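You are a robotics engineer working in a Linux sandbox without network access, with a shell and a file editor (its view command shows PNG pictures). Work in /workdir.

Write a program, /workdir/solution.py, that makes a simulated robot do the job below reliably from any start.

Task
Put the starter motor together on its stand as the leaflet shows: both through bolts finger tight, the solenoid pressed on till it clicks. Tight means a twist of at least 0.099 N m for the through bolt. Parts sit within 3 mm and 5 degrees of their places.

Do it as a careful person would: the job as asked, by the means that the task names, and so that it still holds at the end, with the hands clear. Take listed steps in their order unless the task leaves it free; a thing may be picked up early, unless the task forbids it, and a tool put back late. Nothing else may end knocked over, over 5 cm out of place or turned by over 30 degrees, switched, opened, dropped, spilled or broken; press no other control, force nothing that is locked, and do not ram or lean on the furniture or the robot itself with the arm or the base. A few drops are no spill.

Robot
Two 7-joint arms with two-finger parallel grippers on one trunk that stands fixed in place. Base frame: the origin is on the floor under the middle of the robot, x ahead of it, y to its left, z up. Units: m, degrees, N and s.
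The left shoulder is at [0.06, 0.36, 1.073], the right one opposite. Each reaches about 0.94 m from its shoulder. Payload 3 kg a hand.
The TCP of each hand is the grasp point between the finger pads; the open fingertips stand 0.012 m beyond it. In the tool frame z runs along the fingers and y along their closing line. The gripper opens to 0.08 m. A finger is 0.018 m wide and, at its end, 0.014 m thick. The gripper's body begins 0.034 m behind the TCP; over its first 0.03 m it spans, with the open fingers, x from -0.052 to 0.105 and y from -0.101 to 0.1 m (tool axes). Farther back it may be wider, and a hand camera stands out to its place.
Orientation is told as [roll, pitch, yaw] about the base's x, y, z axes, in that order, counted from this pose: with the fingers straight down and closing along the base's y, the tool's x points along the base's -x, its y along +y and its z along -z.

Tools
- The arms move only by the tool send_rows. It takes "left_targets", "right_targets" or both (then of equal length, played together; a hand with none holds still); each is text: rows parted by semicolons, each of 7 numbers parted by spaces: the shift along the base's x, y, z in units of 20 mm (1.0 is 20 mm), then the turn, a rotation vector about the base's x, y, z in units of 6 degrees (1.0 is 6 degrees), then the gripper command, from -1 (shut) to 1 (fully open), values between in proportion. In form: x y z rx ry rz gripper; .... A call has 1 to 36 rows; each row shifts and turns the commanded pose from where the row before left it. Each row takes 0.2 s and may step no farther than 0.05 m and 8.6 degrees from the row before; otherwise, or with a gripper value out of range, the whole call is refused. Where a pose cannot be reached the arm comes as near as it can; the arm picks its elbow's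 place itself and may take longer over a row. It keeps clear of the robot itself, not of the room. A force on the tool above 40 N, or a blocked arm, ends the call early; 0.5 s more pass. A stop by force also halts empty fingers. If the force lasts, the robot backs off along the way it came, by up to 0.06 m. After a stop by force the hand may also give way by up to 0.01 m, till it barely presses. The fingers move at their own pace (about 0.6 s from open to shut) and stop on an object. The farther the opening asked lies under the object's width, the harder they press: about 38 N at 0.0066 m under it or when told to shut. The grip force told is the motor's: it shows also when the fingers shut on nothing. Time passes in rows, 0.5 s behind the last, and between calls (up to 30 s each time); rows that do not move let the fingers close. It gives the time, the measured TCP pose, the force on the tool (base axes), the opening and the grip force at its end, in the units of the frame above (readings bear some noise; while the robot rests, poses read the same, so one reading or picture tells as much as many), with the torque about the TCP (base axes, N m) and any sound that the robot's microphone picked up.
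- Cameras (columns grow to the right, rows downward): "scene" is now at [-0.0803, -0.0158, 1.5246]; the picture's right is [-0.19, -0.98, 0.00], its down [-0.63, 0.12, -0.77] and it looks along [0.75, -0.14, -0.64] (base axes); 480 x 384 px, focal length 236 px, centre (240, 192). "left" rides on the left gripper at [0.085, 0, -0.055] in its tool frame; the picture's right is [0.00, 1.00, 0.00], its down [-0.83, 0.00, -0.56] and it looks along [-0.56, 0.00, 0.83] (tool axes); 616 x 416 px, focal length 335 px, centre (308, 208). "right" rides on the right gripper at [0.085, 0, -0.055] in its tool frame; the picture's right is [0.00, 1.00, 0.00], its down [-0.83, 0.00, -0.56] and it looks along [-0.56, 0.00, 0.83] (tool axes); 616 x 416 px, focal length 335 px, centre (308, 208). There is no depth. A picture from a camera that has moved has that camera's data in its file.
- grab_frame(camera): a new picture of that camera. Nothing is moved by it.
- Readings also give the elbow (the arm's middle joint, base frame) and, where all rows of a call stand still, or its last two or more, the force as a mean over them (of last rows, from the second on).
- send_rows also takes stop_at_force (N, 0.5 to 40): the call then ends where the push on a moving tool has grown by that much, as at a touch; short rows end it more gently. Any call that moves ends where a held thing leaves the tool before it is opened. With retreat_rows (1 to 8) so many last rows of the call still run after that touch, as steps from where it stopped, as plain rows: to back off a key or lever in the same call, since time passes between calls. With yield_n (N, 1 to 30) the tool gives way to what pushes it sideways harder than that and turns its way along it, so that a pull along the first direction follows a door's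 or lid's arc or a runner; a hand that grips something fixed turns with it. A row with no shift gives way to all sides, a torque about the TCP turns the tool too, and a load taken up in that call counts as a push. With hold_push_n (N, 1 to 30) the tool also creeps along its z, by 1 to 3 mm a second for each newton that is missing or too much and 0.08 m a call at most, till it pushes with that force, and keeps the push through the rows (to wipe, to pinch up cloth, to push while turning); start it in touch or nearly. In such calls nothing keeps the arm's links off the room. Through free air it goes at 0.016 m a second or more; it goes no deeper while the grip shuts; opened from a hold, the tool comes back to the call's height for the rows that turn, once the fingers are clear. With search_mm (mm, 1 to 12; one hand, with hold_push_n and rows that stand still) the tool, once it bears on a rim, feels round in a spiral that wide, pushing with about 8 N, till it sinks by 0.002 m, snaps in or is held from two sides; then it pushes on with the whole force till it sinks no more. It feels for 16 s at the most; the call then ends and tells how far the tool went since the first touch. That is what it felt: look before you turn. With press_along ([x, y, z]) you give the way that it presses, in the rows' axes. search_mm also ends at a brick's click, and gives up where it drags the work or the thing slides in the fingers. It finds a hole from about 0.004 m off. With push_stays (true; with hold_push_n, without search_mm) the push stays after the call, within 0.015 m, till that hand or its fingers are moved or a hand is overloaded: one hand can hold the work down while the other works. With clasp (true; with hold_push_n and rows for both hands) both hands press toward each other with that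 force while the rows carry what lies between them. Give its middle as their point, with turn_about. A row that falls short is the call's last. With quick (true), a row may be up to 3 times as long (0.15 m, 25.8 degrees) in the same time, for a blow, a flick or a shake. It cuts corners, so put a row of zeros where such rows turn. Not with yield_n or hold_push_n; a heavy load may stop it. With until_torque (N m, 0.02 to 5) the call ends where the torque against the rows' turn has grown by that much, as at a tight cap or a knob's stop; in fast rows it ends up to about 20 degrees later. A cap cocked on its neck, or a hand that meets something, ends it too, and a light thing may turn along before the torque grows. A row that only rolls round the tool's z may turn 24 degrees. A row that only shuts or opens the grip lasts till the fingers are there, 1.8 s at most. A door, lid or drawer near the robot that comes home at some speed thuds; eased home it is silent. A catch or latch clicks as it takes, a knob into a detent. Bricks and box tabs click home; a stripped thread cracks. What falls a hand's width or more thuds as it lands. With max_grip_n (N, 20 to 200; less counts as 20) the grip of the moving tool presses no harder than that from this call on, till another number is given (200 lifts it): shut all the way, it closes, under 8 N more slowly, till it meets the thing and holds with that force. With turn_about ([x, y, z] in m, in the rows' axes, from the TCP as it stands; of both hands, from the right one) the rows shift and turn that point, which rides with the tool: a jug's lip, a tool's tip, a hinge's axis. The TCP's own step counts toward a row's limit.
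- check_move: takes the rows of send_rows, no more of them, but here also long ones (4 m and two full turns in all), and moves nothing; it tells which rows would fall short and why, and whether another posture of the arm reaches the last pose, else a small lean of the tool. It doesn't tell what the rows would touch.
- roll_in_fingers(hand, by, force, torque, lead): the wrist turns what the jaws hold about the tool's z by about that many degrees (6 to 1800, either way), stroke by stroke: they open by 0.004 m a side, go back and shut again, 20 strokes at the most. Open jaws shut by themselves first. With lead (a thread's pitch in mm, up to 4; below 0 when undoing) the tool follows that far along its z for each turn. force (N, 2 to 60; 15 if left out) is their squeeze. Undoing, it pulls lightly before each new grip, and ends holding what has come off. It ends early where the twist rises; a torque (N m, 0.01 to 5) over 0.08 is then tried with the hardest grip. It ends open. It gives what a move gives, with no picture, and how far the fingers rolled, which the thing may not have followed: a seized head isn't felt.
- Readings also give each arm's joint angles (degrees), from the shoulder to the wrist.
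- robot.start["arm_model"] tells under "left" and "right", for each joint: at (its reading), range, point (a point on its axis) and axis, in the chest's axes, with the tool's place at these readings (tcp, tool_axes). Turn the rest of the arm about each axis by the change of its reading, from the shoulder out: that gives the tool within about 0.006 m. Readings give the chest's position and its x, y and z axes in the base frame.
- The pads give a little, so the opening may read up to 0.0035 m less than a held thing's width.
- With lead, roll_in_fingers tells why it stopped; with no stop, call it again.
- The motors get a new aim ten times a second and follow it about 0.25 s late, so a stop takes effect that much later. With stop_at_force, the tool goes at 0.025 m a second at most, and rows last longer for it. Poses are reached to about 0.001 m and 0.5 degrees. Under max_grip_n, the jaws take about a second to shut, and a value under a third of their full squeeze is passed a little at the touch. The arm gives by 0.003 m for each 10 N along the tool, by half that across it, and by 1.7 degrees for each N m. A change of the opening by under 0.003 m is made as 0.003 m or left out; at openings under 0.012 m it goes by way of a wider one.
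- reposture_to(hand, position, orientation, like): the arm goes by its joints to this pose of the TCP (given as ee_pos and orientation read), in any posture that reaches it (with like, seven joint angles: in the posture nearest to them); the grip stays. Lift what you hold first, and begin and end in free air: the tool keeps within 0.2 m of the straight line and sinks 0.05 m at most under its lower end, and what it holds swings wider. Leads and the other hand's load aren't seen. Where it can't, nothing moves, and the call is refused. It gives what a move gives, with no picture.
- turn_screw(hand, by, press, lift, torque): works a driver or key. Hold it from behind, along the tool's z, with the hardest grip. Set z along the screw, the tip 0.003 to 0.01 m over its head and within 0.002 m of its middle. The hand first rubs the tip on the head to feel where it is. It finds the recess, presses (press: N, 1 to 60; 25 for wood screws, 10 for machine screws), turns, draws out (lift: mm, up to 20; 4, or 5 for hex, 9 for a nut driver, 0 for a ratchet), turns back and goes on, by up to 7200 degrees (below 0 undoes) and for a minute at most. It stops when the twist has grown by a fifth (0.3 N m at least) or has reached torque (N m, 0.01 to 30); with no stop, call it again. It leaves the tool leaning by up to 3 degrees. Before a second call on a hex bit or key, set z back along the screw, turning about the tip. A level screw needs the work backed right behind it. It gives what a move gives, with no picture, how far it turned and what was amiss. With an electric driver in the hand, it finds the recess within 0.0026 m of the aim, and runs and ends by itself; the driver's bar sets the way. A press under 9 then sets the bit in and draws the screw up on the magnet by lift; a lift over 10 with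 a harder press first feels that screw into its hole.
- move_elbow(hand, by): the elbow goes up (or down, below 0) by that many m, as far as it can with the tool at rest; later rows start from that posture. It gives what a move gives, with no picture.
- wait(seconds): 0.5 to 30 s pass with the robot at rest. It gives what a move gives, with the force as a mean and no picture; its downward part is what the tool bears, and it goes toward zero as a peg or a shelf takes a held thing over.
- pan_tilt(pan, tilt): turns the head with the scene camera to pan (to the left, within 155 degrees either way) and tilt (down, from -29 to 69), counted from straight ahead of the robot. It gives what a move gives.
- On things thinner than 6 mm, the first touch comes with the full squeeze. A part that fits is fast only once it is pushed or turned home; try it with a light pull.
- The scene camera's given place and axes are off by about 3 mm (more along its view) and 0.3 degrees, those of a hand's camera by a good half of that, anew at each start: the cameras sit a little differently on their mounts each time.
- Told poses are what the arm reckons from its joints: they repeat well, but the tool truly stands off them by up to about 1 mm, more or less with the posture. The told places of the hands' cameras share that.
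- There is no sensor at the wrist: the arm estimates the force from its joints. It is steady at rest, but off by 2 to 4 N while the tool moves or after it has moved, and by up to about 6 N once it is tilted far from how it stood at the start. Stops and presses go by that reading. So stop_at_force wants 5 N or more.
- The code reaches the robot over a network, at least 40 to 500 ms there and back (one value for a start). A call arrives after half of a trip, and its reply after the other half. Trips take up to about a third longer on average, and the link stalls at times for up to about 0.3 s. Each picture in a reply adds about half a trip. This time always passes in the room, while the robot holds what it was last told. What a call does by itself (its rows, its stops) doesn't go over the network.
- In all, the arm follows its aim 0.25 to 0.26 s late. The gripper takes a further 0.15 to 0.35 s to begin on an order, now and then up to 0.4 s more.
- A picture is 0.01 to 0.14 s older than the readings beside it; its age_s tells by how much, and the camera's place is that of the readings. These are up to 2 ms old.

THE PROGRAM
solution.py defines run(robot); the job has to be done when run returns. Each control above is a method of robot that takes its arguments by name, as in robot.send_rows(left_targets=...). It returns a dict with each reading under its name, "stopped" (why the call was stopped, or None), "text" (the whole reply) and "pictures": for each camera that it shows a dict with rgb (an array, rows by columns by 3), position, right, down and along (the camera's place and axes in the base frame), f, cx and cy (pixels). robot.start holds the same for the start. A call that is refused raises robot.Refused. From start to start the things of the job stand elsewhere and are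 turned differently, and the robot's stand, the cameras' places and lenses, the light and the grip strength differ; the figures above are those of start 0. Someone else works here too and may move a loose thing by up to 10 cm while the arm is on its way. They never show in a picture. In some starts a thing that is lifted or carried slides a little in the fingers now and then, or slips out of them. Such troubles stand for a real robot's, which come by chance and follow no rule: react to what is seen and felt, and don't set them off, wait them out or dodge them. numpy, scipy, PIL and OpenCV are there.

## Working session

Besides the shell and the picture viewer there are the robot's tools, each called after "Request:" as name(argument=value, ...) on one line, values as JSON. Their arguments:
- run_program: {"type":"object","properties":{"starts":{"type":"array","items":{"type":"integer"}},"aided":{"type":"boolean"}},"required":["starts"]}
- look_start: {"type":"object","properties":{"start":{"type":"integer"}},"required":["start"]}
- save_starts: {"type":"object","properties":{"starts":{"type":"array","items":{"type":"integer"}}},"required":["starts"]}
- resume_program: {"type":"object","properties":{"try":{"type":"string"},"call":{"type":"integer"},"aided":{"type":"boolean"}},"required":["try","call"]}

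Start 0 reads:
time_s: 0.0
left_ee_pos: [0.5467, 0.2439, 1.0559]
left_orientation: [0.0, -0.1, -0.1]
left_wrist_force: [0.0, 0.0, 0.0]
left_wrist_torque: [0.0, 0.0, 0.0]
left_grip_width: 0.08
left_gripper_force: 0.1
left_joint angles: [6.7, -7.2, 6.6, 129.2, 1.0, 57.8, 12.6]
left_elbow: [0.101, 0.3461, 1.397]
right_ee_pos: [0.3479, -0.6659, 1.0399]
right_orientation: [0.0, 0.0, 0.0]
right_wrist_force: [0.0, 0.0, 0.0]
right_wrist_torque: [0.0, 0.0, 0.0]
right_grip_width: 0.08
right_gripper_force: 0.0
right_joint angles: [-46.9, -20.0, 0.2, 144.8, 0.1, 55.2, -46.7]
right_elbow: [0.0388, -0.3379, 1.3979]
chest position: [-0.0, 0.0001, 1.0729]
chest axes: [[1.0, -0.0004, 0.0], [0.0004, 1.0, 0.0], [0.0, 0.0, 1.0]]
head pan, tilt: [-10.7, 39.8]
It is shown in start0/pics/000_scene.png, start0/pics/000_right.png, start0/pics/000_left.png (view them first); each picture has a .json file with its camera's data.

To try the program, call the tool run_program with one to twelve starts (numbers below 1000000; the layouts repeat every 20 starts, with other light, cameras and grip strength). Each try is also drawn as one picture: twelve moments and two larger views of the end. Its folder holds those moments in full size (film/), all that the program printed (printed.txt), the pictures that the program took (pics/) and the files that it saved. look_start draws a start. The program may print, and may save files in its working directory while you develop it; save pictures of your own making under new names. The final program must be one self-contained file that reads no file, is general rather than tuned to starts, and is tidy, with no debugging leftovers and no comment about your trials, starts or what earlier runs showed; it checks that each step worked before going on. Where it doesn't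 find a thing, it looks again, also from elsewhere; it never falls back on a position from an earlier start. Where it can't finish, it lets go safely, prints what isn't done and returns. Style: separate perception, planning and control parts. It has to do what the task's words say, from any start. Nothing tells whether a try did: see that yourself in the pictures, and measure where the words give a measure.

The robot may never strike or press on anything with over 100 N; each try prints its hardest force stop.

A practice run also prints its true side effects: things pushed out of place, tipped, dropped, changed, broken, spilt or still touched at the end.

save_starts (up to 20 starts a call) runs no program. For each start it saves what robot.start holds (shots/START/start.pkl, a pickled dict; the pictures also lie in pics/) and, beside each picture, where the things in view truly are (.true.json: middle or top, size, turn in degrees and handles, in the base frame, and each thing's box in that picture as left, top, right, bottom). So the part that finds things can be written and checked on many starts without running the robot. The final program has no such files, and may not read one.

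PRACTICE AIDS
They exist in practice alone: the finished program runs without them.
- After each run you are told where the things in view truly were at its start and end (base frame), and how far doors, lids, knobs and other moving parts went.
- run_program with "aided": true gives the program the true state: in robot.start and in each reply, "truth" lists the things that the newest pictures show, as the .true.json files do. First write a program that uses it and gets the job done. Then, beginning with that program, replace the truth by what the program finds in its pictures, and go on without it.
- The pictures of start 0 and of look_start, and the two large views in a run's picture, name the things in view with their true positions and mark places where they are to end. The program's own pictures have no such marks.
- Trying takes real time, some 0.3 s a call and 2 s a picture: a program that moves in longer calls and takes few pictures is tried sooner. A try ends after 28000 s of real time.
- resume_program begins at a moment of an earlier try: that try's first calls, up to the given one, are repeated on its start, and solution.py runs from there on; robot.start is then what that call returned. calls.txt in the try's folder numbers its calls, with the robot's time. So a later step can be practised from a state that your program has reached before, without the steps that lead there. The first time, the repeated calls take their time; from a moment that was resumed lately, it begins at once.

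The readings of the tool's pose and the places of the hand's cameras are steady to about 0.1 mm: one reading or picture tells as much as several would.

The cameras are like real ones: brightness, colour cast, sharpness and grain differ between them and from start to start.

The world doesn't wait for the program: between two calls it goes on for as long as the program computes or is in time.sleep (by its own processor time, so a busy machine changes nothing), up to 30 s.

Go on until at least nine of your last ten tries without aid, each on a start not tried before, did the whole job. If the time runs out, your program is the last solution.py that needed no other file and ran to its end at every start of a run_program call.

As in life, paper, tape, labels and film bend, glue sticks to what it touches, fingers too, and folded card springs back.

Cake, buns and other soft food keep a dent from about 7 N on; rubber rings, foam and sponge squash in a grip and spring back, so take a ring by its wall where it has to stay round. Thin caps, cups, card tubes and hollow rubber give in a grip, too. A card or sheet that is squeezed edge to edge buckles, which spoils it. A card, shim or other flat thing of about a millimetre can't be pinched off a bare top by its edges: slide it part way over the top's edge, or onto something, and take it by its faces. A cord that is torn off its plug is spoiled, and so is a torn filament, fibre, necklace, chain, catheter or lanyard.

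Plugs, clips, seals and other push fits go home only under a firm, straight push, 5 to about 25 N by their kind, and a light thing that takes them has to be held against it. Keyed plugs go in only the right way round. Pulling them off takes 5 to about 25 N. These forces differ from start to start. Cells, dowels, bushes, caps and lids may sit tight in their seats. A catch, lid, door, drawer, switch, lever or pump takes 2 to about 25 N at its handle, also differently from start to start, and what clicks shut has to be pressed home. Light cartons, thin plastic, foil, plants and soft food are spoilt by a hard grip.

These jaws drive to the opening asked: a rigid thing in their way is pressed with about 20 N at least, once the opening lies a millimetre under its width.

```bash
cd /workdir; ls -laR . | head -50; cat start0/pics/*.json; nproc; free -g; python3 -c "import cv2, scipy, numpy; print(cv2.__version__, scipy.__version__, numpy.__version__)"
```

```text
.:
total 16
drwxr-xr-x  4 agent agent 4096 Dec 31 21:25 .
drwxr-xr-x 22 root  root  4096 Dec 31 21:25 ..
drwxr-xr-x  2 agent agent 4096 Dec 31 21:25 pics
drwxr-xr-x  3 agent agent 4096 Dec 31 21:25 start0

./pics:
total 8
drwxr-xr-x 2 agent agent 4096 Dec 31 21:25 .
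drwxr-xr-x 4 agent agent 4096 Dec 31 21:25 ..

./start0:
total 12
drwxr-xr-x 3 agent agent 4096 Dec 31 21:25 .
drwxr-xr-x 4 agent agent 4096 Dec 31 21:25 ..
drwxr-xr-x 2 agent agent 4096 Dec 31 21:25 pics

./start0/pics:
total 1016
drwxr-xr-x 2 agent agent   4096 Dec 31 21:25 .
drwxr-xr-x 3 agent agent   4096 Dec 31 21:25 ..
-rw-r--r-- 1 agent agent    193 Jan  1  1970 000_left.json
-rw-r--r-- 1 agent agent 365736 Jan  1  1970 000_left.png
-rw-r--r-- 1 agent agent    196 Jan  1  1970 000_right.json
-rw-r--r-- 1 agent agent 358579 Jan  1  1970 000_right.png
-rw-r--r-- 1 agent agent    201 Jan  1  1970 000_scene.json
-rw-r--r-- 1 agent agent 289504 Jan  1  1970 000_scene.png
{"position": [0.4625, 0.2441, 1.1104], "right": [0.0013, 1.0, 0.0], "down": [0.8259, -0.0011, 0.5638], "along": [0.5638, -0.0007, -0.8259], "f": 335.4, "cx": 308.0, "cy": 208.0, "age_s": 0.049}{"position": [0.263, -0.666, 1.0953], "right": [0.0007, 1.0, -0.0004], "down": [0.8265, -0.0004, 0.5629], "along": [0.5629, -0.0007, -0.8265], "f": 335.4, "cx": 308.0, "cy": 208.0, "age_s": 0.019}{"position": [-0.0803, -0.0158, 1.5246], "right": [-0.1866, -0.9824, 0.0], "down": [-0.6291, 0.1195, -0.7681], "along": [0.7546, -0.1433, -0.6403], "f": 235.5, "cx": 240.0, "cy": 192.0, "age_s": 0.021}2
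               total        used        free      shared  buff/cache   available
Mem:               3           0           3           0           0           3
Swap:              0           0           0
4.12.0 1.16.1 2.3.5
```

View /workdir/start0/pics/000_scene.png

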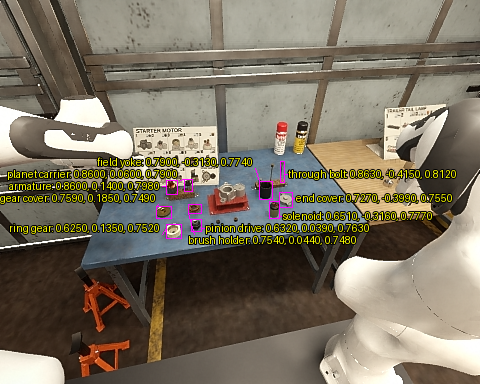

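View /workdir/start0/pics/000_right.png

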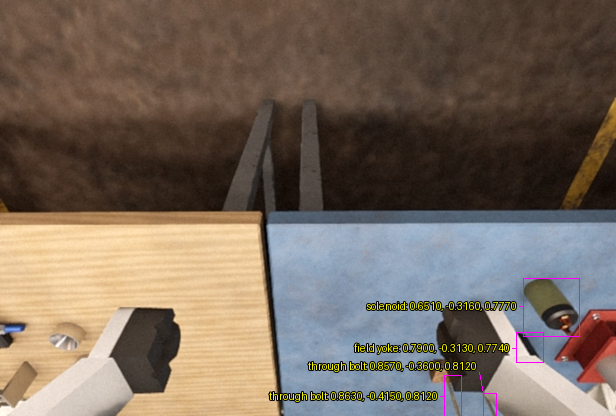

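View /workdir/start0/pics/000_left.png

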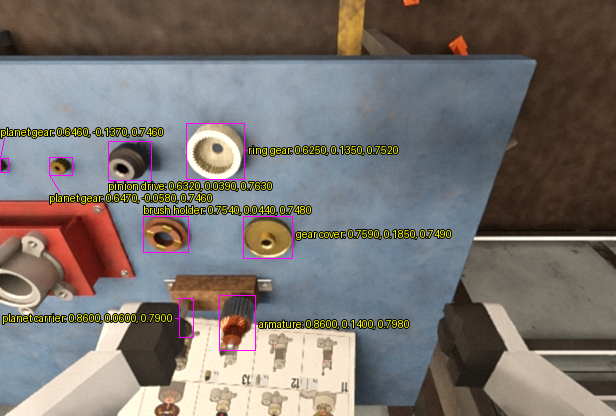

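Request:
save_starts(starts=[0,1,2,3,4,5,6,7,8,9,10,11,12,13,14,15,16,17,18,19])

```text
shots/0: start.pkl, pics/000_scene.true.json, pics/000_right.true.json, pics/000_left.true.json
shots/1: start.pkl, pics/000_scene.true.json, pics/000_right.true.json, pics/000_left.true.json
shots/2: start.pkl, pics/000_scene.true.json, pics/000_right.true.json, pics/000_left.true.json
shots/3: start.pkl, pics/000_scene.true.json, pics/000_right.true.json, pics/000_left.true.json
shots/4: start.pkl, pics/000_scene.true.json, pics/000_right.true.json, pics/000_left.true.json
shots/5: start.pkl, pics/000_scene.true.json, pics/000_right.true.json, pics/000_left.true.json
shots/6: start.pkl, pics/000_scene.true.json, pics/000_right.true.json, pics/000_left.true.json
shots/7: start.pkl, pics/000_scene.true.json, pics/000_right.true.json, pics/000_left.true.json
shots/8: start.pkl, pics/000_scene.true.json, pics/000_right.true.json, pics/000_left.true.json
shots/9: start.pkl, pics/000_scene.true.json, pics/000_right.true.json, pics/000_left.true.json
shots/10: start.pkl, pics/000_scene.true.json, pics/000_right.true.json, pics/000_left.true.json
shots/11: start.pkl, pics/000_scene.true.json, pics/000_right.true.json, pics/000_left.true.json
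shots/12: start.pkl, pics/000_scene.true.json, pics/000_right.true.json, pics/000_left.true.json
shots/13: start.pkl, pics/000_scene.true.json, pics/000_right.true.json, pics/000_left.true.json
shots/14: start.pkl, pics/000_scene.true.json, pics/000_right.true.json, pics/000_left.true.json
shots/15: start.pkl, pics/000_scene.true.json, pics/000_right.true.json, pics/000_left.true.json
shots/16: start.pkl, pics/000_scene.true.json, pics/000_right.true.json, pics/000_left.true.json
shots/17: start.pkl, pics/000_scene.true.json, pics/000_right.true.json, pics/000_left.true.json
shots/18: start.pkl, pics/000_scene.true.json, pics/000_right.true.json, pics/000_left.true.json
shots/19: start.pkl, pics/000_scene.true.json, pics/000_right.true.json, pics/000_left.true.json
```

Request:
look_start(start=1)

```text
time_s: 0.0
left_ee_pos: [0.542, 0.1132, 1.0626]
left_orientation: [0.1, 0.2, 0.0]
left_wrist_force: [0.0, 0.0, 0.0]
left_wrist_torque: [0.0, 0.0, 0.0]
left_grip_width: 0.08
left_gripper_force: 0.0
left_joint angles: [21.2, -0.4, 5.9, 120.3, 0.0, 60.3, 27.0]
left_elbow: [0.1309, 0.323, 1.39]
right_ee_pos: [0.492, -0.3089, 1.1109]
right_orientation: [0.0, -0.1, 0.0]
right_wrist_force: [0.0, 0.0, 0.0]
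right_wrist_torque: [0.0, 0.0, 0.0]
right_grip_width: 0.08
right_gripper_force: 0.0
right_joint angles: [1.6, -21.4, 4.7, 135.1, 1.8, 66.2, 5.2]
right_elbow: [0.021, -0.3538, 1.3969]
chest position: [-0.0001, -0.0001, 1.0731]
chest axes: [[1.0, 0.0, 0.0], [0.0, 1.0, 0.0], [0.0, 0.0, 1.0]]
head pan, tilt: [-6.4, 41.8]
pictures: runs/002_start1/pics/000_scene.png, runs/002_start1/pics/000_right.png, runs/002_start1/pics/000_left.png
```

```bash
cd /workdir; cat shots/0/pics/000_scene.true.json; echo; cat shots/0/pics/000_left.true.json; echo; python3 -c "
import pickle
d=pickle.load(open('shots/0/start.pkl','rb'))
for k,v in d.items():
    if k=='pictures':
        for c,p in v.items(): print(c,{a:(b if a!='rgb' else b.shape) for a,b in p.items()})
    else: print(k,':',v)
"
```

```text
{"time_s": 0.0, "things": [{"name": "pinion drive", "centre": [0.632, 0.039, 0.763], "size": [0.04, 0.04, 0.046], "yaw": -73.0, "tilt": 0, "foot_top_z": [0.74, 0.786], "box": [191, 219, 201, 231]}, {"name": "ring gear", "centre": [0.625, 0.135, 0.752], "size": [0.06, 0.06, 0.024], "yaw": -65.0, "tilt": 0, "foot_top_z": [0.74, 0.765], "box": [166, 224, 181, 238]}, {"name": "planet carrier", "centre": [0.86, 0.06, 0.79], "size": [0.042, 0.042, 0.091], "yaw": -90.0, "tilt": 0, "foot_top_z": [0.745, 0.836], "box": [184, 179, 192, 191]}, {"name": "planet gear", "centre": [0.647, -0.058, 0.746], "size": [0.017, 0.017, 0.013], "yaw": -114.0, "tilt": 0, "foot_top_z": [0.74, 0.753]}, {"name": "planet gear", "centre": [0.646, -0.137, 0.746], "size": [0.017, 0.017, 0.013], "yaw": -81.0, "tilt": 0, "foot_top_z": [0.74, 0.753]}, {"name": "gear cover", "centre": [0.759, 0.185, 0.749], "size": [0.067, 0.067, 0.019], "yaw": -62.0, "tilt": 0, "foot_top_z": [0.74, 0.759], "box": [156, 206, 171, 218]}, {"name":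 "armature", "centre": [0.86, 0.14, 0.798], "size": [0.046, 0.046, 0.106], "yaw": -90.0, "tilt": 0, "foot_top_z": [0.745, 0.851], "box": [166, 180, 177, 194]}, {"name": "field yoke", "centre": [0.79, -0.313, 0.774], "size": [0.06, 0.06, 0.068], "yaw": -78.0, "tilt": 0, "foot_top_z": [0.74, 0.808], "box": [259, 181, 272, 199]}, {"name": "brush holder", "centre": [0.754, 0.044, 0.748], "size": [0.06, 0.06, 0.016], "yaw": -117.0, "tilt": 0, "foot_top_z": [0.74, 0.756], "box": [188, 204, 201, 213]}, {"name": "end cover", "centre": [0.727, -0.399, 0.755], "size": [0.06, 0.099, 0.03], "yaw": -88.0, "tilt": 0, "foot_top_z": [0.74, 0.77], "box": [279, 192, 292, 207]}, {"name": "through bolt", "centre": [0.857, -0.36, 0.812], "size": [0.016, 0.016, 0.135], "yaw": -90.0, "tilt": 3, "foot_top_z": [0.745, 0.88]}, {"name": "through bolt", "centre": [0.863, -0.415, 0.812], "size": [0.016, 0.016, 0.135], "yaw": -90.0, "tilt": 3, "foot_top_z": [0.745, 0.88], "box": [280, 161, 284, 182]}, {"name": "solenoid", "centre": [0.651, -0.316, 0.777], "size": [0.044, 0.044, 0.074], "yaw": -65.0, "tilt": 0, "foot_top_z": [0.74, 0.814], "box": [269, 201, 279, 218]}]}
{"time_s": 0.0, "things": [{"name": "pinion drive", "centre": [0.632, 0.039, 0.763], "size": [0.04, 0.04, 0.046], "yaw": -73.0, "tilt": 0, "foot_top_z": [0.74, 0.786], "box": [108, 141, 151, 180]}, {"name": "ring gear", "centre": [0.625, 0.135, 0.752], "size": [0.06, 0.06, 0.024], "yaw": -65.0, "tilt": 0, "foot_top_z": [0.74, 0.765], "box": [186, 123, 244, 179]}, {"name": "planet carrier", "centre": [0.86, 0.06, 0.79], "size": [0.042, 0.042, 0.091], "yaw": -90.0, "tilt": 0, "foot_top_z": [0.745, 0.836], "box": [179, 298, 193, 337]}, {"name": "planet gear", "centre": [0.647, -0.058, 0.746], "size": [0.017, 0.017, 0.013], "yaw": -114.0,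 "tilt": 0, "foot_top_z": [0.74, 0.753], "box": [49, 157, 72, 175]}, {"name": "planet gear", "centre": [0.646, -0.137, 0.746], "size": [0.017, 0.017, 0.013], "yaw": -81.0, "tilt": 0, "foot_top_z": [0.74, 0.753], "box": [0, 158, 8, 172]}, {"name": "gear cover", "centre": [0.759, 0.185, 0.749], "size": [0.067, 0.067, 0.019], "yaw": -62.0, "tilt": 0, "foot_top_z": [0.74, 0.759], "box": [243, 216, 292, 258]}, {"name": "armature", "centre": [0.86, 0.14, 0.798], "size": [0.046, 0.046, 0.106], "yaw": -90.0, "tilt": 0, "foot_top_z": [0.745, 0.851], "box": [219, 295, 255, 350]}, {"name": "field yoke", "centre": [0.79, -0.313, 0.774], "size": [0.06, 0.06, 0.068], "yaw": -78.0, "tilt": 0, "foot_top_z": [0.74, 0.808]}, {"name": "brush holder", "centre": [0.754, 0.044, 0.748], "size": [0.06, 0.06, 0.016], "yaw": -117.0, "tilt": 0, "foot_top_z": [0.74, 0.756], "box": [143, 216, 188, 252]}, {"name": "end cover", "centre": [0.727, -0.399, 0.755], "size": [0.06, 0.099, 0.03], "yaw": -88.0, "tilt": 0, "foot_top_z": [0.74, 0.77]}, {"name": "through bolt", "centre": [0.857, -0.36, 0.812], "size": [0.016, 0.016, 0.135], "yaw": -90.0, "tilt": 3, "foot_top_z": [0.745, 0.88]}, {"name": "through bolt", "centre": [0.863, -0.415, 0.812], "size": [0.016, 0.016, 0.135], "yaw": -90.0, "tilt": 3, "foot_top_z": [0.745, 0.88]}, {"name": "solenoid", "centre": [0.651, -0.316, 0.777], "size": [0.044, 0.044, 0.074], "yaw": -65.0, "tilt": 0, "foot_top_z": [0.74, 0.814]}]}
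stopped : None
text : time_s: 0.0
left_ee_pos: [0.5467, 0.2439, 1.0559]
left_orientation: [0.0, -0.1, -0.1]
left_wrist_force: [0.0, 0.0, 0.0]
left_wrist_torque: [0.0, 0.0, 0.0]
left_grip_width: 0.08
left_gripper_force: 0.1
left_joint angles: [6.7, -7.2, 6.6, 129.2, 1.0, 57.8, 12.6]
left_elbow: [0.101, 0.3461, 1.397]
right_ee_pos: [0.3479, -0.6659, 1.0399]
right_orientation: [0.0, 0.0, 0.0]
right_wrist_force: [0.0, 0.0, 0.0]
right_wrist_torque: [0.0, 0.0, 0.0]
right_grip_width: 0.08
right_gripper_force: 0.0
right_joint angles: [-46.9, -20.0, 0.2, 144.8, 0.1, 55.2, -46.7]
right_elbow: [0.0388, -0.3379, 1.3979]
chest position: [-0.0, 0.0001, 1.0729]
chest axes: [[1.0, -0.0004, 0.0], [0.0004, 1.0, 0.0], [0.0, 0.0, 1.0]]
head pan, tilt: [-10.7, 39.8]
time_s : 0.0
left_ee_pos : [0.5467, 0.2439, 1.0559]
left_orientation : [0.0, -0.1, -0.1]
left_wrist_force : [0.0, 0.0, 0.0]
left_wrist_torque : [0.0, 0.0, 0.0]
left_grip_width : 0.08
left_gripper_force : 0.1
left_joint angles : [6.7, -7.2, 6.6, 129.2, 1.0, 57.8, 12.6]
left_elbow : [0.101, 0.3461, 1.397]
right_ee_pos : [0.3479, -0.6659, 1.0399]
right_orientation : [0.0, 0.0, 0.0]
right_wrist_force : [0.0, 0.0, 0.0]
right_wrist_torque : [0.0, 0.0, 0.0]
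right_grip_width : 0.08
right_gripper_force : 0.0
right_joint angles : [-46.9, -20.0, 0.2, 144.8, 0.1, 55.2, -46.7]
right_elbow : [0.0388, -0.3379, 1.3979]
chest position : [-0.0, 0.0001, 1.0729]
chest axes : [[1.0, -0.0004, 0.0], [0.0004, 1.0, 0.0], [0.0, 0.0, 1.0]]
head pan, tilt : [-10.7, 39.8]
scene {'position': array([-0.0803, -0.0158,  1.5246]), 'right': array([-0.1866, -0.9824,  0.    ]), 'down': array([-0.6291,  0.1195, -0.7681]), 'along': array([ 0.7546, -0.1433, -0.6403]), 'f': 235.5, 'cx': 240.0, 'cy': 192.0, 'age_s': 0.021, 'rgb': (384, 480, 3)}
right {'position': array([ 0.263 , -0.666 ,  1.0953]), 'right': array([ 7.e-04,  1.e+00, -4.e-04]), 'down': array([ 8.265e-01, -4.000e-04,  5.629e-01]), 'along': array([ 5.629e-01, -7.000e-04, -8.265e-01]), 'f': 335.4, 'cx': 308.0, 'cy': 208.0, 'age_s': 0.019, 'rgb': (416, 616, 3)}
left {'position': array([0.4625, 0.2441, 1.1104]), 'right': array([0.0013, 1.    , 0.    ]), 'down': array([ 0.8259, -0.0011,  0.5638]), 'along': array([ 5.638e-01, -7.000e-04, -8.259e-01]), 'f': 335.4, 'cx': 308.0, 'cy': 208.0, 'age_s': 0.049, 'rgb': (416, 616, 3)}
arm_model : {'left': {'at': [6.66, -7.18, 6.57, 129.2, 0.96, 57.84, 12.63], 'range': [[-164.0, 164.0], [-99.0, 99.0], [-164.0, 164.0], [6.0, 174.0], [-164.0, 164.0], [-33.0, 179.0], [-209.0, 119.0]], 'point': [[0.06, 0.36, 0.0], [0.06, 0.36, 0.0], [0.0208, 0.3646, 0.3135], [0.1005, 0.3458, 0.3238], [0.4604, 0.2635, 0.1898], [0.4604, 0.2635, 0.1898], [0.5464, 0.2441, 0.0829]], 'axis': [[0.0, 0.0, -1.0], [0.1159, 0.9933, 0.0], [0.1241, -0.0145, -0.9922], [0.228, 0.9736, 0.0143], [-0.8268, 0.1858, 0.5309], [0.2193, 0.9757, 0.0001], [-0.0016, 0.0003, 1.0]], 'slides': [False, False, False, False, False, False, False], 'tcp': [0.5466, 0.2441, -0.0171], 'tool_axes': [[-1.0, 0.0006, -0.0016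], [0.0006, 1.0, -0.0003], [0.0016, -0.0003, -1.0]]}, 'right': {'at': [-46.9, -20.0, 0.2, 144.78, 0.07, 55.18, -46.75], 'range': [[-164.0, 164.0], [-99.0, 99.0], [-164.0, 164.0], [6.0, 174.0], [-164.0, 164.0], [-33.0, 179.0], [-209.0, 119.0]], 'point': [[0.06, -0.36, 0.0], [0.06, -0.36, 0.0], [-0.0139, -0.2811, 0.2969], [0.0393, -0.3375, 0.3252], [0.2878, -0.6014, 0.1739], [0.2878, -0.6014, 0.1739], [0.3481, -0.6656, 0.067]], 'axis': [[0.0, 0.0, 1.0], [0.7301, 0.6833, 0.0], [-0.2337, 0.2497, 0.9397], [0.7278, 0.6858, -0.0012], [0.5628, -0.5983, -0.5704], [0.7283, 0.6852, -0.0002], [0.0004, -0.0007, -1.0]], 'slides': [False, False, False, False, False, False, False], 'tcp': [0.3482, -0.6657, -0.033], 'tool_axes': [[-1.0, 0.0, -0.0004], [0.0, 1.0, -0.0007], [0.0004, -0.0007, -1.0]]}}
```

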